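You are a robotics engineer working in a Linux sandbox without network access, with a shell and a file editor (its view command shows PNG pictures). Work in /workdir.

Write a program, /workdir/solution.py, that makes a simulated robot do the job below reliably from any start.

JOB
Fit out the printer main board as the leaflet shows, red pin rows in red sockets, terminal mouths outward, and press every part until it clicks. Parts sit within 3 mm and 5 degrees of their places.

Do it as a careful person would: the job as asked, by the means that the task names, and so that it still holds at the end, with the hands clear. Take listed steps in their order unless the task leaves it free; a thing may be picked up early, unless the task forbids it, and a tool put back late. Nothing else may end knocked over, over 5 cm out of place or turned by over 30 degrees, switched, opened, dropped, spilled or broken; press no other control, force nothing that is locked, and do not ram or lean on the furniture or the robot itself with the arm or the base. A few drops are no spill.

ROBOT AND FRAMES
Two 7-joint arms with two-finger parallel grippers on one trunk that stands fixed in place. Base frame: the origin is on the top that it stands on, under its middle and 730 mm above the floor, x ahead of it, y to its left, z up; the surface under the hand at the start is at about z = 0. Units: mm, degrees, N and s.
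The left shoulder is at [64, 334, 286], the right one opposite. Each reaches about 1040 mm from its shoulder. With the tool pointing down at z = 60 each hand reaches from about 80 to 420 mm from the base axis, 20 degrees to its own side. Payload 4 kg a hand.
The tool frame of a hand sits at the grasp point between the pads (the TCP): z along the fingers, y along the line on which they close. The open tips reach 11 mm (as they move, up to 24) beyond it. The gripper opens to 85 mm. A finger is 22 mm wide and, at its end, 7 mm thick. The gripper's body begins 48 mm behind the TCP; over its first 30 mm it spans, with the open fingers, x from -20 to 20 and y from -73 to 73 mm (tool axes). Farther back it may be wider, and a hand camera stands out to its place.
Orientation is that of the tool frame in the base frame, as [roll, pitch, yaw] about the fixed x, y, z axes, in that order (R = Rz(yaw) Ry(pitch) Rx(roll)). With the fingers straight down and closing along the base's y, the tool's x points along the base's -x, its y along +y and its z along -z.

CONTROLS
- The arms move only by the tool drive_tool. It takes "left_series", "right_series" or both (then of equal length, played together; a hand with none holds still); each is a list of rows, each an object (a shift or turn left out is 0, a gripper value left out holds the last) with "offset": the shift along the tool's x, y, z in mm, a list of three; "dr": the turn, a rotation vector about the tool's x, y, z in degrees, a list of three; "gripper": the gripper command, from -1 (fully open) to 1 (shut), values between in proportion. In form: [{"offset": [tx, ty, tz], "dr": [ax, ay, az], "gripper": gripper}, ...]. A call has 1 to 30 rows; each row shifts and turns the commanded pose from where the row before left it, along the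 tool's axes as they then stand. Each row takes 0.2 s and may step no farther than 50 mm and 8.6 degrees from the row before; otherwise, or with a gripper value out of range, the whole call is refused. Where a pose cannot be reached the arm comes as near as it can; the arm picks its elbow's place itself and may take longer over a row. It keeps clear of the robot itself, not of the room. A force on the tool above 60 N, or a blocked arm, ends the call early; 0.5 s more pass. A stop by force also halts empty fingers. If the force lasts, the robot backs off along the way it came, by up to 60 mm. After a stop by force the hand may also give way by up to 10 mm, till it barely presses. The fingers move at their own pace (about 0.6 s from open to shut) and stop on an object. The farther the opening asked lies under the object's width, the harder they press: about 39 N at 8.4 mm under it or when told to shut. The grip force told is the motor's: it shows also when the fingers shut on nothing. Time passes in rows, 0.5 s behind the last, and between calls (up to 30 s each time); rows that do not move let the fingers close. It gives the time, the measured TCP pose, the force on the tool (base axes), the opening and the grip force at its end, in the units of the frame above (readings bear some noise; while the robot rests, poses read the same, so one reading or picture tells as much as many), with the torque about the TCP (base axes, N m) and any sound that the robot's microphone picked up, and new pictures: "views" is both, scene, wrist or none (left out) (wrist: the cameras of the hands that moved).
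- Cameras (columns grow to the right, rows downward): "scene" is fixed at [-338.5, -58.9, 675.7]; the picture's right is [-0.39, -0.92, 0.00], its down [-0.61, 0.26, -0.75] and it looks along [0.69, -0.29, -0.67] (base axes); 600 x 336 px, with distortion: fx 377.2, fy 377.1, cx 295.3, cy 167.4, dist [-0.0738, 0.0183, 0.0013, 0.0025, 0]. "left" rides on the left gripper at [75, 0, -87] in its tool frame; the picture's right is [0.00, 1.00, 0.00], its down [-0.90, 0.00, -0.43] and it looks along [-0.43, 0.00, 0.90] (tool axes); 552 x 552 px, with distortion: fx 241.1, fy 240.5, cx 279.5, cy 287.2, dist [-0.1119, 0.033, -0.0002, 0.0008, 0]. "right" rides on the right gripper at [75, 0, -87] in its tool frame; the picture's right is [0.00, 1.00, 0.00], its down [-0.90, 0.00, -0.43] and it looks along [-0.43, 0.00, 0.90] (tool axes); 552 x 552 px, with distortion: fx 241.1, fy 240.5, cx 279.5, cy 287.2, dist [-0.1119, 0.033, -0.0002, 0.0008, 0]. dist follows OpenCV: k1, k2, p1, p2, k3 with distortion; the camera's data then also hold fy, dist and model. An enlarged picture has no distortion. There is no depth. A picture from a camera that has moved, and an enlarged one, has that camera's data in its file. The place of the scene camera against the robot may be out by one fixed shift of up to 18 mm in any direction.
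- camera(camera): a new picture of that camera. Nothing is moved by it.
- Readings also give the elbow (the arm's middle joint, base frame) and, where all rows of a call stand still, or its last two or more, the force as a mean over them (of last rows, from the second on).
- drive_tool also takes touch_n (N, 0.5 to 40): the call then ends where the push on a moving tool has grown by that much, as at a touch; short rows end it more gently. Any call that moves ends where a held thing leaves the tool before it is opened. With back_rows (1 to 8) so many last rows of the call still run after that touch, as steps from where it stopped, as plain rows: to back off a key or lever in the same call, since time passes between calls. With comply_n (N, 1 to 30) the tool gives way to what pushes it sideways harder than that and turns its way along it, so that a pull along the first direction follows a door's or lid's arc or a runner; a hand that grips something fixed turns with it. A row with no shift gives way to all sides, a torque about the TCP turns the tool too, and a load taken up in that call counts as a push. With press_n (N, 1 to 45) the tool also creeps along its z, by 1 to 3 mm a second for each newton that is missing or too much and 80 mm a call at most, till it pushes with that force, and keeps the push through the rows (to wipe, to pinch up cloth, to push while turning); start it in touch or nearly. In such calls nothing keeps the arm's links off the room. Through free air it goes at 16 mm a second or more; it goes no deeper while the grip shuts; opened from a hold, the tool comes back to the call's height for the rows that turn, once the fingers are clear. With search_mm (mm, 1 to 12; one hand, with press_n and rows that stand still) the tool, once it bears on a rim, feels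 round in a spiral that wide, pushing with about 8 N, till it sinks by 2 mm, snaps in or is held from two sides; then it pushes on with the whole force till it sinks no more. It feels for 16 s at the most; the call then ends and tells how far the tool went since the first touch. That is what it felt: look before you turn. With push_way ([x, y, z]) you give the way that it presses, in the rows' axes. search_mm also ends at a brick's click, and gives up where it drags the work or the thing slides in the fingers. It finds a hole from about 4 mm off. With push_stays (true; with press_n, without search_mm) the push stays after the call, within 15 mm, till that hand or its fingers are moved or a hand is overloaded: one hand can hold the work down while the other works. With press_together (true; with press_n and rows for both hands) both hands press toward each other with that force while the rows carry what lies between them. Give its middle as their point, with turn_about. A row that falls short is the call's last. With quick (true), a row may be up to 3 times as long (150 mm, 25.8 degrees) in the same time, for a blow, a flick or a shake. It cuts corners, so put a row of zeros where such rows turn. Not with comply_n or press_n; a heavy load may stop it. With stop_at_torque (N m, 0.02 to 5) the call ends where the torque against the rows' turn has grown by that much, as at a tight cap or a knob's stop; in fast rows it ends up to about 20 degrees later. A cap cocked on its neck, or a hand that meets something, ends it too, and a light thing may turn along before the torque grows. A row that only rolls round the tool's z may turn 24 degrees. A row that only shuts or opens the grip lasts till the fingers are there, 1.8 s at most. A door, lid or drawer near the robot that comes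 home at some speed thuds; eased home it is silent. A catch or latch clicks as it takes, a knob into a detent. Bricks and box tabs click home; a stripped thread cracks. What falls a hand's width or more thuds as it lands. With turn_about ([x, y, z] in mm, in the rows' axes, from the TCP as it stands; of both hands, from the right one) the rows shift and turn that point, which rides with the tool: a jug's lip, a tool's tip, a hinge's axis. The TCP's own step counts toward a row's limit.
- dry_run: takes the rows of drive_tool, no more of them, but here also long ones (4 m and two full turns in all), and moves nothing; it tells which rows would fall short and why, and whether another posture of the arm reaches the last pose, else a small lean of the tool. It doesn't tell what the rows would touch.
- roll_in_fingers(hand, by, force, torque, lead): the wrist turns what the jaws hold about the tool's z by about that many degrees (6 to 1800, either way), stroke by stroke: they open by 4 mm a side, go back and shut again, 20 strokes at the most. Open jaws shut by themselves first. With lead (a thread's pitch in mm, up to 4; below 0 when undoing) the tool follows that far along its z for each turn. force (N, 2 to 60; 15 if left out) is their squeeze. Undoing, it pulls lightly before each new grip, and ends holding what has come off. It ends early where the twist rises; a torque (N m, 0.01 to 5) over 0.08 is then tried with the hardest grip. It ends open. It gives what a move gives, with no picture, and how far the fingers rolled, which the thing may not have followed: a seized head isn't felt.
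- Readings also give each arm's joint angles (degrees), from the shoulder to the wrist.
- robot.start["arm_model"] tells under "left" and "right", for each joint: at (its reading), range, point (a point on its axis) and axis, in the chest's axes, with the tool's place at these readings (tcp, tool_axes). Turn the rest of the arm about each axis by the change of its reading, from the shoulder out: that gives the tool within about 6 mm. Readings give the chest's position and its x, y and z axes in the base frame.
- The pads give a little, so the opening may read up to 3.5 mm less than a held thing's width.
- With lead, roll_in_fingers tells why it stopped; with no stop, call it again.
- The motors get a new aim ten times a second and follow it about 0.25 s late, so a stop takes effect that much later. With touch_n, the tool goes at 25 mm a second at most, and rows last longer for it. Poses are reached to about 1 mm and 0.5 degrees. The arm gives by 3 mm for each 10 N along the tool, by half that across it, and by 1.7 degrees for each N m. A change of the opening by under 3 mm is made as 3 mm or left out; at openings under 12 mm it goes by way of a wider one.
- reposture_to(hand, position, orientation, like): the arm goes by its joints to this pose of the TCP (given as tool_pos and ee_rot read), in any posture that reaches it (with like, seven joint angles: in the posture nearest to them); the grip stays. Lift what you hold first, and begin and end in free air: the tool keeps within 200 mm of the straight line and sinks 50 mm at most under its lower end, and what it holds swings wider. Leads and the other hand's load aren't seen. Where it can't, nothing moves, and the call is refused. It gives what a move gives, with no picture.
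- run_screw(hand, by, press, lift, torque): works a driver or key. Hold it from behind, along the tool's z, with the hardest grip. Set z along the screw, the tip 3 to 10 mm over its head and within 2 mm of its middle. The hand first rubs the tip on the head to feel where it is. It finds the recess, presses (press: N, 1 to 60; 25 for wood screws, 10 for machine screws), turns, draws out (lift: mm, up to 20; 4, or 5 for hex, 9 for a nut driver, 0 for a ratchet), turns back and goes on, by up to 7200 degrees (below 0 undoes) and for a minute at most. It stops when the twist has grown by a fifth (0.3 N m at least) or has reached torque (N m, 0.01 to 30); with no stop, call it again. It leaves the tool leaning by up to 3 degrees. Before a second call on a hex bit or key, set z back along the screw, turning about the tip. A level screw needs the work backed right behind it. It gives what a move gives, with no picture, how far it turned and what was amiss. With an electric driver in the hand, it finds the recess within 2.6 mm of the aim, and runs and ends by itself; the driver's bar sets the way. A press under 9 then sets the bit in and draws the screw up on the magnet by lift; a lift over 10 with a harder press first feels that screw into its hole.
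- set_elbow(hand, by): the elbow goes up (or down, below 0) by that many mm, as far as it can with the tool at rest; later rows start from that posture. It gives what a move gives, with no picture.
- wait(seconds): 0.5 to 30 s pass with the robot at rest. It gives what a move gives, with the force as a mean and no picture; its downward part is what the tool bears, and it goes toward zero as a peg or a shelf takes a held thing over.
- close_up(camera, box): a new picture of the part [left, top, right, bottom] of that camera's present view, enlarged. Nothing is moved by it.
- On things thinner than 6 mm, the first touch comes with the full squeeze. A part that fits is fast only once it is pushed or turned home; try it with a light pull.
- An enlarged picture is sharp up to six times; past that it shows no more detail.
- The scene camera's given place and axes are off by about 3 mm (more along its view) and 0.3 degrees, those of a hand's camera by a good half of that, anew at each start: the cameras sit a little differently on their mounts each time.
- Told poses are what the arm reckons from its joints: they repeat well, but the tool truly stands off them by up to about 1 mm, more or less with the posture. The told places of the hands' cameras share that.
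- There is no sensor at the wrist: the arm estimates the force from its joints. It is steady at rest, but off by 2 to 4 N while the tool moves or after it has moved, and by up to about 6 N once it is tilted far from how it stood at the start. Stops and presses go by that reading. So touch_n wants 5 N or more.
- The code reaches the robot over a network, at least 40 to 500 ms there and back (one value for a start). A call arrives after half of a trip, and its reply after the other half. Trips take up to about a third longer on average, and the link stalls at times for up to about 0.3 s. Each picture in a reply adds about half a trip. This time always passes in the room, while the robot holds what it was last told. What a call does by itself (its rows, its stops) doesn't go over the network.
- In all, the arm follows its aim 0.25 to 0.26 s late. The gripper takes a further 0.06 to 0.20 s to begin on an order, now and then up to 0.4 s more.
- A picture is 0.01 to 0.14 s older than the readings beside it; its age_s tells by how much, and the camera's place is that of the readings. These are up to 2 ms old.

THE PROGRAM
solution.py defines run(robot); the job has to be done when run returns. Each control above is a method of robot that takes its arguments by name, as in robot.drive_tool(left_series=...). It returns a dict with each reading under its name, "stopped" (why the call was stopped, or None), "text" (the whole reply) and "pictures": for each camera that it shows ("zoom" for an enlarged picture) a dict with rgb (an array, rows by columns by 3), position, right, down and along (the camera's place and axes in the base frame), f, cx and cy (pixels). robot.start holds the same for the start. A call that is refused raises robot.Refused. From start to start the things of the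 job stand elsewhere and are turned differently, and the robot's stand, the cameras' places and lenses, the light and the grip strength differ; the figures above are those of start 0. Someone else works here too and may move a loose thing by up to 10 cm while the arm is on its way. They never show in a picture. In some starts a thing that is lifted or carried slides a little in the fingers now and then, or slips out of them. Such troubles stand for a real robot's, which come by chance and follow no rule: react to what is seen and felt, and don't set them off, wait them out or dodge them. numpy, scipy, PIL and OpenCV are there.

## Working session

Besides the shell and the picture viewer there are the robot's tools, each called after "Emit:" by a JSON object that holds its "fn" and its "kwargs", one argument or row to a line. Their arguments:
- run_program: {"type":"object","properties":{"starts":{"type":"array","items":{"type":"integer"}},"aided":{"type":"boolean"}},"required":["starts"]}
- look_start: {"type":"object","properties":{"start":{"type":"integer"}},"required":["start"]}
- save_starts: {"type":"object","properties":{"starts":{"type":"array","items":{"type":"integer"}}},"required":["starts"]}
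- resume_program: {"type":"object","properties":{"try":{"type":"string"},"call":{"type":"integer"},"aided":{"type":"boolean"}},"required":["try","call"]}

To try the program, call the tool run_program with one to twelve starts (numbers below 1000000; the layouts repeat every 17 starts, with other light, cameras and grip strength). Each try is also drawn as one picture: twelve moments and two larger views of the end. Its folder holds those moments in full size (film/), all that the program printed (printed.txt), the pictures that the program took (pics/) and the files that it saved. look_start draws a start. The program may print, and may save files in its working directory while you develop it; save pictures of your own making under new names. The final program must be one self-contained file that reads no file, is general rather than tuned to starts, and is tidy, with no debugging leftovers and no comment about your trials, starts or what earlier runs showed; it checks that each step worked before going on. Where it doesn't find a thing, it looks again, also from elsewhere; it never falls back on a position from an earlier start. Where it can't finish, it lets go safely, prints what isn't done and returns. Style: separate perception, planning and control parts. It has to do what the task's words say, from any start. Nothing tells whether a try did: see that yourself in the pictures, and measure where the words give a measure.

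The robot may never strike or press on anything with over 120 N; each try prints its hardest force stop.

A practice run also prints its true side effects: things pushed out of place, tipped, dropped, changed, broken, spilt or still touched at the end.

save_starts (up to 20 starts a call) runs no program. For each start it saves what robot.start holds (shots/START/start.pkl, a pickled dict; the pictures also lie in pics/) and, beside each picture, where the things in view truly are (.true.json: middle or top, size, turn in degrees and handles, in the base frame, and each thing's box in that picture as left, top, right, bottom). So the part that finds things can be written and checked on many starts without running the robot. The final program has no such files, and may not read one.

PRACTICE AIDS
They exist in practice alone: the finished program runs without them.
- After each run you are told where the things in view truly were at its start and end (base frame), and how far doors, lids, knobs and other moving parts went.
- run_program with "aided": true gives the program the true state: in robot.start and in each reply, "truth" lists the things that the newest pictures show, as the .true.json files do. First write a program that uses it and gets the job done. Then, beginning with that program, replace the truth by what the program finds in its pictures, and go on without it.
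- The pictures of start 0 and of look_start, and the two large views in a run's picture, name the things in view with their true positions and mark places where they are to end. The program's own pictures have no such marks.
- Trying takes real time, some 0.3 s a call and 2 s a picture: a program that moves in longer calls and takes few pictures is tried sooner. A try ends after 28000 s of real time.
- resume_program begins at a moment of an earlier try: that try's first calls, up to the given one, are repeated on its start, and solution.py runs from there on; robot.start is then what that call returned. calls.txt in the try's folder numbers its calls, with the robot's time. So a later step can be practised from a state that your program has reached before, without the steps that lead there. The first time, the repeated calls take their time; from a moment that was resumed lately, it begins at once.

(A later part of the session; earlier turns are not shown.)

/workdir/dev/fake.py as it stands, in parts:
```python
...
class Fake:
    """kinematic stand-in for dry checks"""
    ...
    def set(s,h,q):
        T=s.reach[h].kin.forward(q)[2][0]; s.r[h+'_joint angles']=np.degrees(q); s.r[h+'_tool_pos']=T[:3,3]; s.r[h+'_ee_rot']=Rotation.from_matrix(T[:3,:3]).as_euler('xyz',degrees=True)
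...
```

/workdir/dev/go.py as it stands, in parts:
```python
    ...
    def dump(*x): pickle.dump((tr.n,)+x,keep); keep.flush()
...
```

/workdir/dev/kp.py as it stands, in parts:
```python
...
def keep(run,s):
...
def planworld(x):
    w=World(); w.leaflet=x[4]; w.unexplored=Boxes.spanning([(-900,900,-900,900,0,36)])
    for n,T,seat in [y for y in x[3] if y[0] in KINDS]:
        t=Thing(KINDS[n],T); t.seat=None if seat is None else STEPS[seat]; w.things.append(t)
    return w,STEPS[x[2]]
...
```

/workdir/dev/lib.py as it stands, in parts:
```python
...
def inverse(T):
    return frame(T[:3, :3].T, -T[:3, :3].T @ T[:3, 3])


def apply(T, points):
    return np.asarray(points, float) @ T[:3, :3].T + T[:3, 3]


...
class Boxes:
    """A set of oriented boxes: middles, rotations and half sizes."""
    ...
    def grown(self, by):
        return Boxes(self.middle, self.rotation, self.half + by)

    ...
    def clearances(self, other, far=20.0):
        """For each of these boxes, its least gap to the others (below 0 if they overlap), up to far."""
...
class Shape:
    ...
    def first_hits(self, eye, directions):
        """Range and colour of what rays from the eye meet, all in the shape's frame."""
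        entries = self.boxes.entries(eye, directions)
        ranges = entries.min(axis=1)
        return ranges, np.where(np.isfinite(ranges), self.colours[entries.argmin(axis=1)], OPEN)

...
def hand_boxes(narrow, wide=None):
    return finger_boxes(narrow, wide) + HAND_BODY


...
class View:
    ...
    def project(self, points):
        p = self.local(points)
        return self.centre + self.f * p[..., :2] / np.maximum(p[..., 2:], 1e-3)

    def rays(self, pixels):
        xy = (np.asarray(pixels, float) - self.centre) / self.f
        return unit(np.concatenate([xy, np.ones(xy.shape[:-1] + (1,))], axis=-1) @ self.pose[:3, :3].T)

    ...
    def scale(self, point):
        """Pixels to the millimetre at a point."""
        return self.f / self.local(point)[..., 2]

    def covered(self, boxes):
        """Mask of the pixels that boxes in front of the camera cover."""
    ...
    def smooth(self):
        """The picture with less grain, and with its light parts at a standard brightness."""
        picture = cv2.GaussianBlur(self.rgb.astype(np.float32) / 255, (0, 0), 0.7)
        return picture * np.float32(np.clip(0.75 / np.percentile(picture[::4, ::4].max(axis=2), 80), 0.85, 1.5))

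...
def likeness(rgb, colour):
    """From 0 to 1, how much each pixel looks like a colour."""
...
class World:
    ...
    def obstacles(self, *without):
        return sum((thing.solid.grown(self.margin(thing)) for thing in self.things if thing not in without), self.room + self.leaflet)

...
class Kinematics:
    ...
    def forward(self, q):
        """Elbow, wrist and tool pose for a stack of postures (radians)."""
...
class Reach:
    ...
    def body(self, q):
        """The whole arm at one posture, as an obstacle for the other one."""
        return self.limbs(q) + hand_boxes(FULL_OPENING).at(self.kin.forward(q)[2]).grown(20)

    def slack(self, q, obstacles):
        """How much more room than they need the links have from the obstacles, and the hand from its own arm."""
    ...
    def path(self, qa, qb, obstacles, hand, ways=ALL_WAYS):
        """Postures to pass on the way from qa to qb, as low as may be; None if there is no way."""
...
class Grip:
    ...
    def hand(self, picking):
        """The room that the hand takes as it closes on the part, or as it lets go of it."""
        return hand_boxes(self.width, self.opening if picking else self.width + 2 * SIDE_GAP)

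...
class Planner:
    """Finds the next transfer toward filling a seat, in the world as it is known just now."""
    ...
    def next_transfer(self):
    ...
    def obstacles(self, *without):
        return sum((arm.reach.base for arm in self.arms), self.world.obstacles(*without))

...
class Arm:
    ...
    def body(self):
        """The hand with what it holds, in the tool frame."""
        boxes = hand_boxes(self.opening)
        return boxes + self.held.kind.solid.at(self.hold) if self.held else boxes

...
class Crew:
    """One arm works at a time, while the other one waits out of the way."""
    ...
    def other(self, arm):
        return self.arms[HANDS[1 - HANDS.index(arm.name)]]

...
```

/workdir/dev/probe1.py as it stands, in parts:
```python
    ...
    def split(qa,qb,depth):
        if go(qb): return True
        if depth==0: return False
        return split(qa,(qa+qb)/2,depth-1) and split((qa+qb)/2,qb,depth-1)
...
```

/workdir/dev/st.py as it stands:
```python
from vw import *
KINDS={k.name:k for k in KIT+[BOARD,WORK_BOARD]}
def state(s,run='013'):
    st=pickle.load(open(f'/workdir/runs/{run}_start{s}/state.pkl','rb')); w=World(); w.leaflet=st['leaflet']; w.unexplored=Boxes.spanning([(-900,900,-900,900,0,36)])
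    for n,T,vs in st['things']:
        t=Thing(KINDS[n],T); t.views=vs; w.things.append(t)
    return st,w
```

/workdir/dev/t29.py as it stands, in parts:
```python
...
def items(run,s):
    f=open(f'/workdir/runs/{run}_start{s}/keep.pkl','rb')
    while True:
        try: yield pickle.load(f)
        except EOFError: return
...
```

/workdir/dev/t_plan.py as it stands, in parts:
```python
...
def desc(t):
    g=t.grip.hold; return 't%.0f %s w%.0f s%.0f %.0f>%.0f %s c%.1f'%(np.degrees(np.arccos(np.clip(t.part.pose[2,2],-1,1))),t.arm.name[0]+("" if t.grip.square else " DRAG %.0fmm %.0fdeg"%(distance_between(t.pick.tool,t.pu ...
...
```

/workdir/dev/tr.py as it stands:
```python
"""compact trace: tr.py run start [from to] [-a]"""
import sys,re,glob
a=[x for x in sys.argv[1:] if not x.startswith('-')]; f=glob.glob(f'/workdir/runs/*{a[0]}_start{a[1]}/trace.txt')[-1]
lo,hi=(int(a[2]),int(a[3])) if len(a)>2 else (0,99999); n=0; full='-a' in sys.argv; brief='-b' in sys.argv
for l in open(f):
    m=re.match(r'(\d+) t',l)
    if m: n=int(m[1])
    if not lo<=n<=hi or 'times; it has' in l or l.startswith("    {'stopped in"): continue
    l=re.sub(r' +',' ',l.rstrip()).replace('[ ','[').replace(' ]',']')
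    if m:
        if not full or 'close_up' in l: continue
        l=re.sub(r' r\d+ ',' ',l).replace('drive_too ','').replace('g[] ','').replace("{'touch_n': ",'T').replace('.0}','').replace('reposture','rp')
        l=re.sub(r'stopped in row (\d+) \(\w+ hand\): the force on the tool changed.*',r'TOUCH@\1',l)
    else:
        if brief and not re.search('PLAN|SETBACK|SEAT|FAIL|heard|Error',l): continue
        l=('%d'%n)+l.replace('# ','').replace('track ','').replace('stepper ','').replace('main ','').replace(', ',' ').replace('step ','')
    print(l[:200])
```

```bash
cd /workdir; cat src/55_plan.py; cat dev/fake.py; awk '/^--- 133/,/^--- 134/' runs/021_start7/texts.txt
```

```text
# ======================================================================
# Planning: transfers
# ======================================================================

ONE_MORE = 4.0          # the cost of any transfer besides the one into the seat
LAST_RESORT = 30.0      # that of a rough grip; a drag, or moving a neighbour out of the way, costs yet more


class Stop:
    """A tool pose at which a part is taken or left; it is reached from a posture that lies by a height along a way from it."""

    def __init__(self, tool, way, height, posture, strain):
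        self.tool, self.way, self.height, self.posture, self.cost = tool, way, height, posture, strain_cost(strain)


class Transfer:
    """One arm takes a part in one grip and leaves it at a goal pose: on a level, or in a carrier's seat."""

    def __init__(self, arm, part, grip, pick, put, goal, cost, seat=None, carrier=None):
        self.arm, self.part, self.grip, self.pick, self.put, self.goal = arm, part, grip, pick, put, goal
        self.seat, self.carrier = seat, carrier
        self.cost = cost + pick.cost + put.cost + joint_travel(pick.posture, put.posture) / 2
        self.way = None         # the postures that carry the part from above the pick to above the put


class Drag(Transfer):
    """The shut fingers bear on a part with the edge of their pads, and draw it along the level that it lies on."""


def strain_cost(strain):
    return 0.4 * strain


def cheapest(options):
    """Best-first search. An option is a cost with a transfer, or a least cost with a generator of finer options."""
    heap, order = [], itertools.count()
    while not isinstance(options, Transfer):
        for cost, option in options:
            if np.isfinite(cost):
                heapq.heappush(heap, (cost, next(order), option))
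        if not heap:
            return None
        options = heapq.heappop(heap)[2]
    return options


class Planner:
    """Finds the next transfer toward filling a seat, in the world as it is known just now."""

    def __init__(self, crew, seat, failures=()):
        self.crew, self.world, self.seat, self.failures = crew, crew.world, seat, failures
        self.arms, self.carrier = list(crew.arms.values()), self.world.the(seat.carrier)
        self.free_spots, self.lying_poses = functools.cache(self.free_spots), functools.cache(self.lying_poses)

    def next_transfer(self):
        parts = self.world.loose(self.seat.kind)
        neighbours = [thing for thing in self.world.loose() if thing.kind is not BRIDGE
                      and any(0 < np.linalg.norm(thing.middle - part.middle) < 45 + thing.kind.shape.radius for part in parts)]
        drag_cost = 2 * LAST_RESORT + ONE_MORE * sum(isinstance(failure, Drag) for failure in self.failures)
        return cheapest([(0, self.into_seat(part)) for part in parts]
                        + [(2 * ONE_MORE, self.onto_level(part)) for part in parts]
                        + [(LAST_RESORT, self.into_the_open(part, LAST_RESORT)) for part in parts]
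                        + [(drag_cost, self.dragged(part, drag_cost)) for part in parts]
                        + [(2.4 * LAST_RESORT, self.into_the_open(thing, 2.4 * LAST_RESORT)) for thing in neighbours])

    def obstacles(self, *without):
        return sum((arm.reach.base for arm in self.arms), self.world.obstacles(*without))

    def stop(self, arm, T, boxes, part, ways, near=None):
        """How an arm, with boxes that ride with its tool, comes to the pose T along one of some ways; None if it can't."""
        obstacles, all_round = self.crew.obstacles(arm, part), self.crew.obstacles(arm) + self.world.unexplored
        postures = arm.reach.postures(T, obstacles, near)[0][:4]
        for way in ways if len(postures) else ():
            heights = np.arange(20, 141, 10)
            raised = boxes.at([moved(T, height * way) for height in heights])
            passes, stays = (raised.clearances(others + arm.reach.base, 15).reshape(len(heights), -1).min(axis=1) > room
                             for others, room in ((obstacles, 1.5), (all_round, TRAVEL_MARGIN + 2)))
            for height in heights[np.logical_and.accumulate(passes) & stays][:1]:
                for q, strain in zip(postures, arm.reach.strain(postures)):
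                    for share in (0.5, 1):
                        q = None if q is None else arm.reach.follow(q, moved(T, share * height * way))
                    if q is not None and arm.reach.slack(q[None], all_round)[0] > 0:
                        return Stop(T, way, height, q, strain)
        return None

    def pick_stop(self, arm, part, grip):
        T = part.pose @ grip.tool
        return self.stop(arm, T, grip.hand(True), part, ways_out(T))

    def put_stop(self, arm, kind, grip, goal, part=None, way=None, near=None):
        T = goal @ grip.tool
        return self.stop(arm, T, grip.hand(False) + kind.solid.at(grip.hold), part, ways_out(T) if way is None else [way], near)

    def carried(self, transfer):
        """A transfer with its way through the air, if there is one; the higher that is, the more it costs."""
        arm, part, grip = transfer.arm, transfer.part, transfer.grip
        transfer.way = arm.reach.path(transfer.pick.posture, transfer.put.posture, self.crew.obstacles(arm, part) + self.world.unexplored,
                                      hand_boxes(grip.width) + part.kind.solid.at(grip.hold), LOW_WAYS)
        if transfer.way:
            yield transfer.cost + max(arm.reach.kin.forward(np.array(transfer.way))[2][:, 2, 3].max() - 150, 0) / 100, transfer

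    def families(self, part, grips, which, extra):
        """Some grips on a part by families: the least cost in each, its most promising grips and their costs so far."""
        up = part.pose[2, :3]
        room = grips.heights(which, up) + part.pose[2, 3]
        room[:, :2] -= self.world.level_under(part.solid.corners()).min()
        costs = grips.costs[which] + extra + lean_cost(-grips.tools[which, :3, 2] @ up)
        for failure in self.failures:
            if failure.part.kind is part.kind:
                costs += ONE_MORE * (np.sum(grips.holds[which, :3, :3] * failure.grip.hold[:3, :3], axis=(1, 2)) > 2.95)
        over_bench = costs + crowding_cost(np.minimum(room, 6))
        room[:, 2:] -= WORK_BOARD_SIZE[2]
        over_board = costs + crowding_cost(np.minimum(room, 6))
        few = np.union1d(grips.best_of_families(which, over_bench, 30), grips.best_of_families(which, over_board, 40))
        for family in np.unique(grips.families[which[few]]):
            some = few[grips.families[which[few]] == family]
            yield over_bench[some].min(), which[some], costs[some]

    def sockets(self):
        """The ways into the seat: the part's pose in it, the grips that can put it there and their costs."""
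        return [(self.carrier.pose @ pose, *seat_grips(self.seat, index)) for index, pose in enumerate(self.seat.poses)]

    def seat_crowding(self, which, goal, part=None):
        grips, way = grips_of(self.seat.kind), goal[:3, 2]
        return (grips.crowding(which, goal, self.obstacles(part, self.carrier), False, way)
                + grips.crowding(which, goal, self.carrier.solid, False, way) / 4)

    def into_seat(self, part):
        grips = grips_of(part.kind)

        def by_family(which, costs, goal):
            costs = costs + grips.crowding(which, part.pose, self.obstacles(part), True) + self.seat_crowding(which, goal, part)
            for arm in self.arms:
                yield costs.min(), by_arm(arm, grips[which[costs.argmin()]], costs.min(), goal)

        def by_arm(arm, grip, cost, goal):
            pick = self.pick_stop(arm, part, grip)
            put = pick and self.put_stop(arm, part.kind, grip, goal, part, goal[:3, 2], pick.posture)
            if put:
                transfer = Transfer(arm, part, grip, pick, put, goal, cost, self.seat, self.carrier)
                yield transfer.cost, self.carried(transfer)

        for goal, allowed, extra in self.sockets():
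            for least, which, costs in self.families(part, grips, allowed, extra):
                yield least + 1.5, by_family(which, costs, goal)

    def last_steps(self, taking):
        """The best grips into the seat, given each grip's cost of taking the part: cost, grip and arms."""
        grips, options, steps = grips_of(self.seat.kind), [], []
        for goal, which, costs in self.sockets():
            costs = costs + grips.costs[which] + taking[which]
            few = grips.best_of_families(which, costs, 12)
            which, costs = which[few], costs[few] + self.seat_crowding(which[few], goal)
            options += [(costs[i], grips[which[i]], goal) for i in grips.best_of_families(which, costs, 1)]
        for cost, grip, goal in sorted(options, key=lambda option: option[0]):
            if steps and cost > min(step[0] for step in steps) + 1.5:
                break
            puts = [(arm, self.put_stop(arm, self.seat.kind, grip, goal, way=goal[:3, 2])) for arm in self.arms]
            steps += [(cost + put.cost, grip, [arm]) for arm, put in puts if put]
        return steps

    def next_steps(self):
        """For each side that the part may lie on, the best grips to go on with: cost of all that follows, grip, arms."""
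        grips = grips_of(self.seat.kind)
        steps = last = [self.last_steps(taking) for taking, _, _ in grips.on_sides]
        for _ in range(2):
            onward = [putting + min((step[0] for step in some), default=np.inf)
                      for (_, putting, _), some in zip(grips.on_sides, steps)]
            steps = []
            for (taking, _, _), own in zip(grips.on_sides, last):
                costs = ONE_MORE + 3 + grips.costs + taking + np.min(onward, axis=0)
                some = own + [(costs[i], grips[i], self.arms) for i in grips.best_of_families(grips.every, costs, 1)[:4]]
                some.sort(key=lambda step: step[0])
                steps.append([step for step in some[:6] if step[0] < some[0][0] + 2])
        return steps

    def free_spots(self, part):
        """Places on the work board with room to set a part down, and their costs."""
        board, (length, width, height) = self.world.the(WORK_BOARD), WORK_BOARD_SIZE
        spots = apply(board.pose, [(x, y, height) for x in np.arange(-length / 2 + 30, length / 2 - 29, 20)
                                   for y in np.arange(-width / 2 + 30, width / 2 - 29, 20)])
        room = (self.world.solids(part, board) + board.solid[1:]).distances(spots).min(axis=1) - min(part.kind.shape.radius, 30)
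        costs = 30 / np.clip(room, 1, 45) + np.linalg.norm(spots - part.middle, axis=1) / 400
        kept = []
        for i in np.argsort(costs):
            if room[i] > 10 and all(np.linalg.norm(spots[i] - spots[k]) > 35 for k in kept):
                kept.append(i)
        return spots[kept], costs[kept]

    def awkwardness(self, arms, part, grip, poses, picking):
        """A rough cost of a grip on a part at each of many poses: how near things are, and how the arm is strained."""
        tools, boxes = poses @ grip.tool, grip.hand(picking)
        room = boxes.at(tools).clearances(self.obstacles(part), 12).reshape(len(tools), len(boxes))
        costs = crowding_cost(np.minimum(room + np.repeat([2, 0], [2, len(boxes) - 2]), 12))
        free = np.isfinite(costs)
        costs[free] += strain_cost(np.min([arm.reach.least_strains(tools[free]) for arm in arms], axis=0))
        return costs

    def spread_out(self, part, R):
        """Poses of a part at the free spots, turned by R and then every way about the vertical, and their costs."""
        (spots, costs), spins = self.free_spots(part), UPRIGHT[::5]
        poses = np.array([lying(part.kind, spin @ R, spot) for spot in spots for spin in spins]).reshape(-1, 4, 4)
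        return poses, np.repeat(costs, len(spins))

    def lying_poses(self, part, side):
        """The best poses of a part on one of its sides to go on from: cost, pose and the step that follows."""
        (poses, costs), steps = self.spread_out(part, aligning(part.kind.rests[side], Z)), self.next_steps[side]
        onward = np.array([costs + cost - 0.5 + self.awkwardness(arms, part, grip, poses, True) for cost, grip, arms in steps])
        costs, which = onward.min(axis=0), onward.argmin(axis=0)
        return [(costs[i], poses[i], steps[which[i]]) for i in np.argsort(costs)[:200] if np.isfinite(costs[i])]

    def onto_level(self, part):
        """Ways to set a part down on a side and at a place from which its seat is nearer."""
        grips = grips_of(part.kind)

        def by_family(side, which, costs, onward):
            costs = costs + grips.crowding(which, part.pose, self.obstacles(part), True)
            best = which[costs.argmin()]
            for arm in self.arms:
                yield costs.min() + onward, by_arm(arm, side, grips[best], grips.on_sides[side][2][best], costs.min())

        def by_arm(arm, side, grip, up, cost):
            pick = self.pick_stop(arm, part, grip)
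            places = self.lying_poses(part, side) if pick else ()
            if places:
                tipped, height = aligning(up, part.kind.rests[side]), WORK_BOARD_SIZE[2]
                goals = np.array([lying(part.kind, T[:3, :3] @ tipped, (*apply(T, part.kind.shape.middle)[:2], height))
                                  for _, T, _ in places])
                costs = cost - 0.5 + self.awkwardness([arm], part, grip, goals, False) + [place[0] for place in places]
                costs[[distance_between(goal, part.pose) < 15 and angle_between(goal, part.pose) < 20 for goal in goals]] = np.inf
                for i in np.argsort(costs)[:12]:
                    yield costs[i] + pick.cost + 0.3, by_goal(arm, grip, pick, goals[i], costs[i], *places[i][1:])

        def by_goal(arm, grip, pick, goal, cost, landed, step):
            put = self.put_stop(arm, part.kind, grip, goal, part, near=pick.posture)
            with self.world.supposing(part, landed):
                leads_on = put and any(self.pick_stop(next_arm, part, step[1]) for next_arm in step[2])
            if leads_on:
                transfer = Transfer(arm, part, grip, pick, put, goal, cost - put.cost)
                yield transfer.cost, self.carried(transfer)

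        for side, ((_, putting, _), steps) in enumerate(zip(grips.on_sides, self.next_steps)):
            for least, which, costs in self.families(part, grips, grips.every, putting + ONE_MORE) if steps else ():
                yield least + steps[0][0] + 1.5, by_family(side, which, costs, steps[0][0] + 1.5)

    def into_the_open(self, part, extra):
        """Ways to take a part in any grip and leave it, no matter how it falls, at a free spot somewhere else."""
        grips = rough_grips(part)

        def by_family(which, costs):
            costs = costs + grips.crowding(which, part.pose, self.obstacles(part), True, -part.pose[:3, :3] @ grips.holds[which[0], 2, :3])
            for arm in self.arms:
                yield costs.min() + 2, by_arm(arm, grips[which[costs.argmin()]], costs.min())

        def by_arm(arm, grip, cost):
            pick = self.pick_stop(arm, part, grip)
            if pick:
                goals, costs = self.spread_out(part, part.pose[:3, :3])
                lowest = (grip.hand(False).at(grip.tool).corners() @ part.pose[2, :3]).min() + goals[:, 2, 3]
                goals[:, 2, 3] += np.maximum(WORK_BOARD_SIZE[2] + 2 - lowest, 0)
                costs = cost + costs + self.awkwardness([arm], part, grip, goals, False)
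                costs[np.linalg.norm(goals[:, :3, 3] - part.pose[:3, 3], axis=1) < 70] = np.inf
                for i in np.argsort(costs)[:12]:
                    yield costs[i] + pick.cost, by_goal(arm, grip, pick, goals[i], costs[i])

        def by_goal(arm, grip, pick, goal, cost):
            put = self.put_stop(arm, part.kind, grip, goal, part, near=pick.posture)
            if put:
                transfer = Transfer(arm, part, grip, pick, put, goal, cost - put.cost)
                yield transfer.cost, self.carried(transfer)

        for least, which, costs in self.families(part, grips, grips.every, extra) if grips else ():
            yield least + 2, by_family(which, costs)

    def dragged(self, part, extra):
        """Ways to draw a part along and turn it under the finger tips, in one stroke or more, to where the pads can take it."""
        grips, hand, obstacles = grips_of(part.kind), hand_boxes(0), self.obstacles(part)
        top = shift(*part.kind.body.at(part.pose).corners()[:, :2].mean(axis=0), part.solid.corners()[:, 2].max())
        moves = [move for move in itertools.product((3, 12, 25, 45, 70), range(0, 360, 20), range(-80, 81, 20)) if move[0] > 3 or move[2]]
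        tracks = np.array([[top @ frame(turn(Z, share * spin), share * length * turn(Z, heading) @ X) @ inverse(top)
                            for share in np.linspace(0, 1, 7)] for length, heading, spin in moves])
        room = part.solid.at(shift(z=2) @ tracks).clearances(obstacles, 3).reshape(*tracks.shape[:2], -1).min(axis=2)
        stays_level = self.world.level_under((tracks[:, -1] @ top)[:, :3, 3]) == self.world.level_under(top[:3, 3])
        free = stays_level & (room.min(axis=1) > np.minimum(room[:, 0], 1) - 1.5)
        tracks, costs = tracks[free], extra + np.abs(moves)[free] @ (1 / 50, 0, 1 / 60) + np.maximum(2 - room[free], 0).mean(axis=1)
        taking = grips.costs + grips.on_sides[np.argmax(np.array(part.kind.rests) @ part.pose[2, :3])][0]
        costs += np.min([taking[i] + self.awkwardness(self.arms, part, grips[i], tracks[:, -1] @ part.pose, True)
                         for i in grips.best_of_families(grips.every, taking, 1)[:24]], axis=0)

        def by_track(track, least):
            for yaw, lean in itertools.product(range(0, 360, 15), (12, -12, 20, -20, 32, -32)):
                tool = top @ on_finger_tips(yaw, lean)
                room = hand.at(track @ tool).clearances(obstacles, 6).reshape(len(track), -1) + 1.5
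                cost = least + crowding_cost(room).max() / 2 + abs(lean) / 15
                for arm in self.arms:
                    yield cost, by_arm(arm, tool, track[-1], cost)

        def by_arm(arm, tool, move, cost):
            pick = self.stop(arm, tool, hand, part, [Z])
            put = pick and self.stop(arm, move @ tool, hand, part, [Z], pick.posture)
            if put and arm.reach.follow(pick.posture, moved(put.tool, pick.height * Z)) is not None:
                drag = Drag(arm, part, Grip(inverse(tool) @ part.pose, 0, 0, False), pick, put, move @ part.pose, cost)
                yield drag.cost, drag

        for i, strokes in itertools.product(np.argsort(costs)[:12], (1, 2, 3)):
            cost = costs[i] + ONE_MORE * (strokes - 1)
            yield cost, by_track(tracks[i, :1 + 6 // strokes], cost)

    def press_stop(self, part, point):
        """An arm and a stop for pressing a point of a part home with the tips of the shut fingers; None if there is none."""
        options, hand = [], hand_boxes(0)
        for yaw, lean, arm in itertools.product(range(0, 360, 90), (0, 15, -15), self.arms):
            T = part.pose @ shift(*point) @ on_finger_tips(yaw, lean)
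            cost = crowding_cost(hand.at(T).clearances(self.obstacles(part), 6)[None])[0] + abs(lean) / 5
            stop = np.isfinite(cost) and self.stop(arm, T, hand, part, [part.pose[:3, 2]])
            if stop:
                options.append((cost + stop.cost + joint_travel(stop.posture, arm.posture), arm, stop))
        return min(options, key=lambda option: option[0])[1:] if options else None


def on_finger_tips(yaw, lean):
    """The tool pose in which the tips of the shut fingers bear on the origin from above: flat, or with an edge if they lean."""
    return frame(pointing_down(yaw, lean)) @ shift(PAD_HALF_WIDTH * np.sign(lean), 0, -tip_reach(0))


def ways_out(T):
    """The ways in which a hand at the pose T can leave a part that lies between its pads: upward, or backward."""
    upward = unit(Z - T[2, 1] * T[:3, 1])
    return upward, unit(upward - T[:3, 2]), -T[:3, 2]


def lying(kind, R, spot):
    """The pose of a part, turned by R, whose middle is above a spot and whose lowest corner is level with it."""
    middle, lowest = R @ kind.shape.middle, (kind.solid.corners() @ R[2]).min()
    return frame(R, np.subtract(spot, (middle[0], middle[1], lowest)))


import sys; sys.path.insert(0,'/workdir/dev')
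from lib import *
import pickle,json,glob
class Fake:
    """kinematic stand-in for dry checks"""
    class Refused(Exception): pass
    def __init__(s,n):
        s.start=pickle.load(open(f'/workdir/shots/{n}/start.pkl','rb')); th={}
        for f in glob.glob(f'/workdir/shots/{n}/pics/*.true.json'):
            for t in json.load(open(f))['things']: th[t['name'],tuple(t['centre'])]=t
        s.start['truth']=list(th.values()); s.r={k:v for k,v in s.start.items() if k not in('pictures',)}; s.r.update(stopped=None,text='')
        s.reach={h:Reach(Kinematics(s.start['arm_model'][h],np.array(s.start['chest position']))) for h in HANDS}; s.n=0
    def set(s,h,q):
        T=s.reach[h].kin.forward(q)[2][0]; s.r[h+'_joint angles']=np.degrees(q); s.r[h+'_tool_pos']=T[:3,3]; s.r[h+'_ee_rot']=Rotation.from_matrix(T[:3,:3]).as_euler('xyz',degrees=True)
    def T(s,h): return frame(Rotation.from_euler('xyz',s.r[h+'_ee_rot'],degrees=True).as_matrix(),s.r[h+'_tool_pos'])
    def reposture_to(s,hand,position,orientation,like): s.n+=1; s.set(hand,np.radians(like)); return dict(s.r)
    def drive_tool(s,**k):
        for h in HANDS:
            for row in k.get(h+'_series',[]):
                if 'gripper' in row: s.r[h+'_finger_gap']=42.5*(1-row['gripper'])
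                if 'offset' in row:
                    T=s.T(h)@frame(Rotation.from_rotvec(row['dr'],degrees=True).as_matrix(),row['offset']); s.set(h,s.reach[h].follow(np.radians(s.r[h+'_joint angles']),T))
        return dict(s.r)
    def close_up(s,camera,box):
        C=s.T(camera)@CAMERA_MOUNT
        return {'text':'','pictures':{'zoom':dict(rgb=np.zeros((8,8,3),np.uint8),f=500,cx=4,cy=4,position=C[:3,3],right=C[:3,0],down=C[:3,1],along=C[:3,2])}}
--- 133
t: 314.8
left_tool_pos: [287.5, -219.5, 105.1]
left_ee_rot: [179.4, 0.2, -44.7]
left_contact_force: [1.2, -1.1, -1.5]
left_mean force: [1.12, -1.11, -1.47]
left_torque: [0.36, 0.15, -0.06]
left_finger_gap: 45.5
left_finger_force: 0.0
left_joint angles: [66.7, 48.9, -0.6, 69.1, -0.2, 61.9, -22.3]
left_elbow: [190.1, 41.0, 562.0]
right_tool_pos: [260.3, -659.9, 340.4]
right_ee_rot: [-180.0, -0.3, 135.0]
right_contact_force: [1.3, 0.8, -0.3]
right_mean force: [1.34, 0.77, -0.38]
right_torque: [-0.19, 0.24, -0.13]
right_finger_gap: 19.7
right_finger_force: 0.1
right_joint angles: [-12.3, 15.0, 61.0, 90.0, -13.1, 83.1, -150.9]
right_elbow: [170.1, -363.1, 690.9]
left joints allow a turn about the tool's z of: [230.0, -180.0]
chest position: [-0.0, -0.1, 285.7]
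chest axes: [[1.0, 0.0, 0.0], [0.0, 1.0, 0.0], [0.0, 0.0, 1.0]]
--- 134
```

```bash
cd /workdir/dev; export OMP_NUM_THREADS=1; cat > t42.py <<'E'
from t_plan import *
from kp import keep,planworld
np.set_printoptions(precision=1,suppress=True,linewidth=170)
x=[x for x in keep('021',7) if x[0]==132 and x[1]=='plan'][0]; w,seat=planworld(x); f=Fake(7); c=Crew(f,w)
ql=np.radians([66.7, 48.9, -0.6, 69.1, -0.2, 61.9, -22.3]); qr=np.radians([-12.3, 15.0, 61.0, 90.0, -13.1, 83.1, -150.9])
f.set('left',ql); f.set('right',c.parked['right']); f.r['left_finger_gap']=45.5; c.link.readings.update(f.r)
t=Planner(c,seat).next_transfer(); print(desc(t),np.degrees(t.pick.posture),t.pick.height)
arm=c.arms['left']; other=c.arms['right']
for qo in (c.parked['right'],qr):
  for op in (45.5,t.grip.opening):
    obs=w.obstacles()+w.unexplored+other.reach.body(qo); hand=hand_boxes(op)
    T=arm.reach.kin.forward(np.array([ql,t.pick.posture]))[2]
    print(op,[hand.at(a).clearances(obs+arm.reach.base,20).min() for a in T],arm.reach.slack(np.array([ql,t.pick.posture]),obs))
    t0=time.time(); way=arm.reach.path(ql,t.pick.posture,obs,hand); print(way and np.degrees(way),time.time()-t0)
E
python3 t42.py
```

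```text
t0 l w40 s0 0>-1 ridge c2.5 [ 77.   70.2  10.   28.4  -9.5  81.9 -47.2] 30
45.5 [np.float64(18.614468753899537), np.float64(14.578192432808269)] [90.6 51.7]
[[ 76.6  68.8  10.   22.5  -9.3  88.9 -47.8]
 [ 77.   70.2  10.   28.4  -9.5  81.9 -47.2]] 0.1319725513458252
46.0 [np.float64(18.69730321716098), np.float64(14.661027349936822)] [90.6 51.7]
[[ 76.6  68.8  10.   22.5  -9.3  88.9 -47.8]
 [ 77.   70.2  10.   28.4  -9.5  81.9 -47.2]] 0.1305546760559082
45.5 [np.float64(18.614468753899537), np.float64(14.578192432808269)] [90.6 27.8]
[[ 76.6  68.8  10.   22.5  -9.3  88.9 -47.8]
 [ 77.   70.2  10.   28.4  -9.5  81.9 -47.2]] 0.13210678100585938
46.0 [np.float64(18.69730321716098), np.float64(14.661027349936822)] [90.6 27.8]
[[ 76.6  68.8  10.   22.5  -9.3  88.9 -47.8]
 [ 77.   70.2  10.   28.4  -9.5  81.9 -47.2]] 0.1308307647705078
```

```bash
cd /workdir; python3 dev/tr.py 021 7 52 68 -a | cut -c1-190; python3 dev/tr.py 021 13 -b | cut -c1-150 | head -30; python3 dev/tr.py 021 14 -b | cut -c1-150 | head -30
```

```text
52 orange terminal m 0.98 s 0.66 [0.15 -0.19 0.32] [-1.1 0.0 0.3] err [0.4 0.1 -0.61] tilt 89/90 pre [0.12 0.31 -0.62] tilt 90/90
53 t137.9 r 1 rows [0.37 0.07 -0.28] T9 -> p[216.8 -431.9 73.1] F[1. 2.5 2.3] gap 20.0
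54 t141.1 r 13 rows [-42.83 -0.28 25.8] T9 -> p[217.2 -431.8 22.9] F[2.2 1. 1.2] gap 20.0
55 t142.4 r 1 rows [0 0 0] g[1.0] -> p[217.2 -431.8 23.1] F[2.5 1.3 1.7] gap 13.9
56 t144.4 r 7 rows [42.47 0.28 -25.58] -> p[216.7 -431.8 72.9] F[1.9 0.5 1.] gap 13.9
57 t145.9 rp r -> p[193.9 -450.2 116.1] F[0.9 0.8 1.3] gap 0.0 stopped (right hand): the held thing left the tool; the commanded pose is now the measured one
57 {'stopped (right hand)': 'the held thing left the tool; the commanded pose is now the measured one'}
57 SETBACK the right arm did not get to where it should
58 t146.8 r 1 rows [0 0 0] g[1.0] -> p[194.2 -450. 115.6] F[1.1 0.9 1.2] gap 0.0
59 t147.6 r 1 rows [0 0 0] g[1.0] -> p[194.1 -450. 115.6] F[1.2 0.9 1.3] gap 0.0
60 t149.2 r 1 rows [0 0 0] g[0.84] -> p[194.2 -450. 115.6] F[1.2 0.8 1.2] gap 8.1
60 SETBACK the right arm did not get to where it should
61 t151.3 rp r -> p[164.6 -504.3 185.6] F[2.7 1.9 1.1] gap 8.1
63 t155.8 rp r -> p[348.8 -526.2 87.9] F[0.2 0. 1.9] gap 8.1
65 t160.6 rp r -> p[393.9 -516.2 146.9] F[0.3 1.2 0.2] gap 8.1
66 t164.5 rp r -> p[263.6 -449. 113.5] F[-0.2 -0.1 1.1] gap 8.1
67 rec orange terminal 2 [504. -125. 16.] m 0.99 s 0.69 True err [0.41 0.31 0.29] tilt 90/90
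67 PLAN orange terminal orange terminal t90 r w13 s45 -45>45 [156 34] c11.7 [504. -122. 7.] 2s
68 t170.4 rp r -> p[285.9 -452.5 76.8] F[0.8 0.1 1.4] gap 8.1
3 PLAN green terminal green terminal t90 r w24 s45 45>-45 [541 5] c11.7 [442. 80. 18.] 2s
18 green terminal m 0.10 s 0.21 FAIL [0.04 0.13 0.13] [0.0 -0.2 0.3] err [0.4 0.63 -0.12] tilt 0/1 pre [0.39 0.51 -0.24] tilt 0/1
18 SETBACK the green terminal is not in the fingers as it should be
28 SETBACK the green terminal is not in the fingers as it should be
36 PLAN green terminal green terminal t90 r w24 s45 -45>45 [541 5] c11.7 [442. 80. 18.] 2s
55 PLAN green terminal green terminal t7 r w13 s8 -10>-10 board c3.9 [543. 5. 22.] 1s
70 {'heard': 'snap'}
74 SEAT green terminal True
74 PLAN orange terminal orange terminal t90 l ROUGH tl0 w26 s68 48>48 [263 16] c38.8 [359. -125. 6.] 6s
93 PLAN orange terminal orange terminal t89 l w14 s53 37>-47 [580 6] c11.6 [261. 26. 19.] 2s
109 PLAN orange terminal orange terminal t0 r w13 s0 0>7 board c3.2 [581. 6. 23.] 0s
126 {'heard': 'snap'}
130 SEAT orange terminal True
130 PLAN fan bridge fan bridge t0 l w48 s8 -7>-1 [161 27] c13.4 [185. -63. 26.] 2s
149 PLAN fan bridge fan bridge t0 r w48 s8 -8>-10 board c6.3 [162. 27. 17.] 0s
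166 {'heard': 'snap'}
170 SEAT fan bridge True
170 PLAN fan fan t0 r w40 s8 -7>-10 ridge c4.8 [469. -54. 19.] 2s
188 {'heard': 'snap'}
192 SEAT fan True
2 PLAN yellow fuse yellow fuse t87 l w19 s38 49>-37 board c15.4 [370. -44. 14.] 1s
20 {'heard': 'snap'}
24 SEAT yellow fuse True
24 PLAN green terminal green terminal t90 l w24 s60 -30>54 [213 58] c11.1 [393. 136. 18.] 2s
42 PLAN green terminal green terminal t8 l w24 s0 -8>0 board c2.9 [214. 57. 23.] 0s
54 SETBACK the green terminal has slid in the fingers
62 SETBACK the green terminal has slid in the fingers
74 PLAN green terminal green terminal t48 l w13 s0 -48>-0 board c6.2 [214. 58. 22.] 0s
82 SETBACK the fingers did not close on the green terminal
83 SETBACK the fingers did not close on the green terminal
90 PLAN green terminal green terminal t90 l ROUGH tl-0 w22 s90 0>0 [125 65] c35.9 [215. 61. 18.] 3s
104 PLAN green terminal green terminal t90 l w24 s68 -23>62 [193 40] c14.5 [135. 59. 19.] 4s
122 PLAN green terminal green terminal t1 l w24 s0 1>-0 board c2.4 [193. 39. 22.] 0s
142 {'heard': 'snap'}
146 SEAT green terminal True
146 PLAN orange terminal orange terminal t90 l w14 s45 45>-39 [175 59] c11.0 [405. -102. 6.] 3s
164 PLAN orange terminal orange terminal t1 l w13 s0 1>0 board c2.5 [174. 59. 23.] 0s
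180 {'heard': 'snap'}
184 SEAT orange terminal True
184 PLAN fan bridge fan bridge t11 l w48 s0 -11>-0 board c3.8 [197. -31. 22.] 0s
207 {'heard': 'snap'}
211 SEAT fan bridge True
211 PLAN fan fan t15 r w40 s23 -32>-22 ridge c6.2 [463. -94. 13.] 5s
232 {'heard': 'snap'}
236 SEAT fan True
```

```bash
cd /workdir; python3 dev/tr.py 021 14 50 90 -a | cut -c1-170; cd dev; python3 kp.py 021 13 18:green 18:green! && cp o.png o1.png && python3 kp.py 021 14 74:green 74:green! && python3 -c "
import cv2,numpy as np
a=cv2.imread('o1.png');b=cv2.imread('o.png'); cv2.imwrite('o.png',np.vstack([a,b]))"
```

```text
50 t124.1 l 1 rows [0 0 0] g[1.0] -> p[189.5 -109.2 48.5] F[1.5 0.4 1.3] gap 24.5
51 t125.8 l 4 rows [-1. -1.52 -29.91] -> p[189.5 -109.6 78.1] F[0.7 1.1 -1.9] gap 24.5
52 t132.2 rp l -> p[231.6 -186.8 89.5] F[-0.5 -0.2 -0.9] gap 24.5
53 t138.4 rp l -> p[275.8 -263.1 88.7] F[0.9 0.9 -1.8] gap 24.5
54 green terminal m 0.90 s 0.47 [0.73 2.74 -0.9] [12.7 0.5 -1.5] err [2.83 -0.34 -0.3] tilt 13/55 pre [1.95 -0.08 0.87] tilt 0/55
54 SETBACK the green terminal has slid in the fingers
55 t140.1 l 1 rows [0 0 0] g[1.0] -> p[275.9 -263. 88.7] F[0.8 0.9 -1.9] gap 24.5
56 t146.3 rp l -> p[231.6 -187.2 89.8] F[0.9 -0.9 -1.4] gap 24.5
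57 t152.3 rp l -> p[187.2 -110.9 77.8] F[1.7 -0.9 0.4] gap 24.5
58 t153.6 l 1 rows [0. 0.01 0.01] T9 -> p[187.2 -110.9 77.6] F[1.6 -1.1 0.5] gap 24.5
59 t155.6 l 6 rows [3.52 0. 23.74] T9 -> p[187.5 -110.6 53.] F[0.2 0. -0.1] gap 24.5
60 t158.1 l 14 rows [2.05 -0.27 13.85] T6 -> p[187.4 -110.6 49.3] F[0. 0.3 0.3] gap 24.5 TOUCH@8
61 t159.4 l 1 rows [0 0 0] g[0.24] -> p[187.4 -110.6 49.2] F[0.1 0.1 -0.2] gap 32.8
62 t161.0 l 4 rows [-4.17 -0. -28.13] -> p[187.8 -110.9 77.9] F[1. 0.2 -1.8] gap 32.8
62 SETBACK the green terminal has slid in the fingers
63 t163.7 rp l -> p[192.4 -108.9 205.4] F[0.3 -0.6 -2.4] gap 32.8
65 t166.8 rp l -> p[191.2 -145. 70.9] F[0.4 0.4 0.6] gap 32.8
67 t169.3 rp l -> p[250.4 -128.2 119.7] F[-0.5 0.6 -0.6] gap 32.8
68 t170.7 rp l -> p[310.1 -113.2 88.1] F[0.4 -1.2 -0.8] gap 32.8
69 rec radio module 2 [243. 39. 16.] m 0.85 s 0.68 True err [0.85 -0.2 -0.28] tilt 0/0
70 t175.0 rp l -> p[247.7 -111.1 90.3] F[0. -0.1 -0.1] gap 32.8
71 t176.4 rp l -> p[184.9 -110.9 71.5] F[0.9 -0.5 -0.8] gap 32.8
73 t179.2 rp l -> p[304.6 -79.7 89.1] F[-0.4 0.3 -1.9] gap 32.8
74 rec green terminal 2 [214. 59. 16.] m 0.93 s 0.80 True err [0.57 0.15 -0.22] tilt 48/50
74 PLAN green terminal green terminal t48 l w13 s0 -48>-0 board c6.2 [214. 58. 22.] 0s
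75 t182.5 l 1 rows [0 0 0] g[0.55] -> p[304. -79.8 88.4] F[-0.3 0.2 -1.9] gap 18.7
76 t185.5 rp l -> p[265.9 -98.8 89.6] F[0.8 0.6 -1.6] gap 18.7
77 t187.2 rp l -> p[252.5 -104.9 76.9] F[0.9 -1.1 -0.4] gap 18.7
78 green terminal m 0.89 s 0.73 [-0.5 0.64 -0.36] [2.1 -0.1 -0.2] err [0.13 -0.36 -0.28] tilt 50/50 pre [0.57 0.15 -0.22] tilt 48/50
79 t188.8 l 1 rows [0.53 -0.88 0.35] T9 -> p[253. -105.5 76.3] F[0.9 -1.6 -1.3] gap 18.7
80 t192.2 l 13 rows [0.22 -1.82 49.97] T9 -> p[216. -104.9 43.2] F[1.7 -2.8 0.] gap 18.7
81 t193.5 l 1 rows [0 0 0] g[1.0] -> p[217.2 -105.1 44.4] F[2.3 -2.5 1.9] gap 0.0
82 t195.0 l 1 rows [0 0 0] g[0.55] -> p[216.2 -104.8 43.3] F[1. -2.3 -0.1] gap 18.7
82 SETBACK the fingers did not close on the green terminal
83 t197.2 l 7 rows [-0.22 1.84 -50.35] -> p[253.8 -105.2 77.3] F[0.3 -0.9 -1.7] gap 18.7
83 SETBACK the fingers did not close on the green terminal
84 t202.8 rp l -> p[263.5 -90.2 176.7] F[-0.1 -0.3 -1.5] gap 18.7
86 t206.7 rp l -> p[303.3 -139.5 88.5] F[-0.9 1.1 -1.5] gap 18.7
88 t209.8 rp l -> p[277. -130.4 94.8] F[-0.3 0.1 -1.9] gap 18.7
89 t214.1 rp l -> p[197.8 -107.9 113.9] F[0.2 1.1 -1.3] gap 18.7
90 rec green terminal 2 [214. 58. 16.] m 0.97 s 0.74 True err [0.96 -0.3 -0.8] tilt 89/90
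90 PLAN green terminal green terminal t90 l ROUGH tl-0 w22 s90 0>0 [125 65] c35.9 [215. 61. 18.] 3sTraceback (most recent call last):
  File "<string>", line 3, in <module>
    a=cv2.imread('o1.png');b=cv2.imread('o.png'); cv2.imwrite('o.png',np.vstack([a,b]))
                                                                      ~~~~~~~~~^^^^^^^
    return _nx.concatenate(arrs, 0, dtype=dtype, casting=casting)
           ~~~~~~~~~~~~~~~^^^^^^^^^^^^^^^^^^^^^^^^^^^^^^^^^^^^^^^
ValueError: all the input array dimensions except for the concatenation axis must match exactly, but along dimension 1, the array at index 0 has size 1500 and the array at index 1 has size 1000
```

```bash
cd /workdir/dev; python3 kp.py 021 13 18:green 18:green! 55:green!; python3 ../dev/tr.py 021 13 10 56 | grep -i "green" | cut -c1-150
```

```text
18 green terminal m 0.10 s 0.21 FAIL [0.04 0.13 0.13] [0.0 -0.2 0.3] err [0.4 0.63 -0.12] tilt 0/1 pre [0.39 0.51 -0.24] tilt 0/1
18 SETBACK the green terminal is not in the fingers as it should be
28 SETBACK the green terminal is not in the fingers as it should be
36 rec green terminal 2 [441. 81. 16.] m 0.97 s 0.77 True err [1.1 0.54 -0.79] tilt 89/90
36 PLAN green terminal green terminal t90 r w24 s45 -45>45 [541 5] c11.7 [442. 80. 18.] 2s
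40 green terminal m 0.96 s 0.93 [0.18 -0.27 0.05] [-1.0 -0.0 -0.0] err [1.28 0.5 -0.7] tilt 89/90 pre [1.1 0.54 -0.62] tilt 90/90
49 green terminal m 0.76 s 0.57 [-0.4 0.39 -0.36] [2.3 0.2 0.2] err [0.63 0.08 0.09] tilt 2/1 pre [1. 0.1 0.45] tilt 0/1
55 green terminal m 0.93 s 0.98 [0.71 -2.69 0.07] [-7.1 -0.0 -0.1] err [0.91 -1.47 -0.5] tilt 7/0 pre [0.2 -0.08 -0.5] tilt 0/0
55 PLAN green terminal green terminal t7 r w13 s8 -10>-10 board c3.9 [543. 5. 22.] 1s
```

View /workdir/dev/o.png

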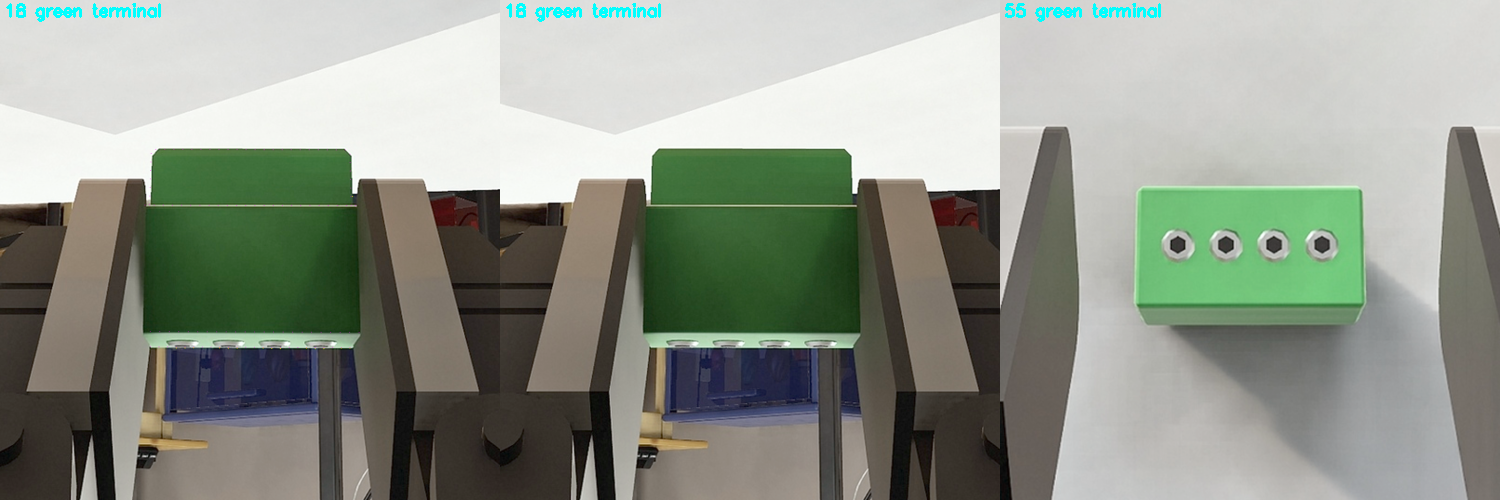

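```bash
cd /workdir/dev; export OMP_NUM_THREADS=1; cat > t40.py <<'E'
from kp import *
import os,collections
names='RED ORANGE YELLOW GOLD LIME GREEN BLUE NAVY BLACK GREY WHITE'.split()
out=collections.defaultdict(list)
for p in sorted(glob.glob('/workdir/runs/*/keep.pkl')):
    run,s=p.split('/')[-2].split('_start')
    if int(run)<int(sys.argv[1]): continue
    K=keep(run,s)
    for x in K:
        if x[1]=='plan' or (x[-1]<0.4 and (x[1]=='rec' or x[-1]<0.15)): continue
        kind=KINDS[x[2]]; T=x[-3]; S=kind.shape
        if kind is BOARD and np.random.rand()>0.3: continue
        for v in [x[4]] if x[1]=='track' else x[4]:
            H,W=v.rgb.shape[:2]
            g=np.stack(np.meshgrid(np.arange(0,W,4),np.arange(0,H,4)),-1); r=v.rays(g.reshape(-1,2))
            near=np.linalg.norm(g.reshape(-1,2)-v.project(apply(T,S.middle)),axis=1)<S.radius*v.scale(T[:3,3])*1.3
            c=np.full(len(r),-1); c[near]=S.first_hits(apply(inverse(T),v.eye),r[near]@T[:3,:3])[1]; c=c.reshape(g.shape[:2]); c[v.covered(v.arms.grown(1)+(x[7] if x[1]=='track' else Boxes()))[::4,::4]]=-1
            for col in set(S.colours):
                m=cv2.erode((c==col).astype(np.uint8),np.ones((3,3)))>0
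                px=v.smooth[::4,::4][m]
                if len(px)<25: continue
                h=cv2.cvtColor(px[:,None],cv2.COLOR_RGB2HSV)[:,0]; h[:,0]=(h[:,0]+60)%360-60
                out[kind.name,names[col]].append((*np.median(h,axis=0),likeness(px,col).mean(),int(run),int(s),x[0]))
pickle.dump(dict(out),open('col.pkl','wb'))
np.set_printoptions(precision=2,suppress=True,linewidth=200)
for k,a in sorted(out.items()):
    a=np.array(a); print(k,len(a),'h',np.percentile(a[:,0],[0,2,50,98,100]).round(),'s',np.percentile(a[:,1],[0,2,50]),'v',np.percentile(a[:,2],[0,2,50,100]),'like',np.percentile(a[:,3],[0,2,10,50]),a[a[:,3].argmin(),4:].astype(int))
E
time python3 t40.py 18
```

```text
Traceback (most recent call last):
  File "/workdir/dev/t40.py", line 11, in <module>
    kind=KINDS[x[2]]; T=x[-3]; S=kind.shape
         ~~~~~^^^^^^
KeyError: 'fuse stand'

real	0m5.684s
user	0m5.230s
sys	0m0.495s
```

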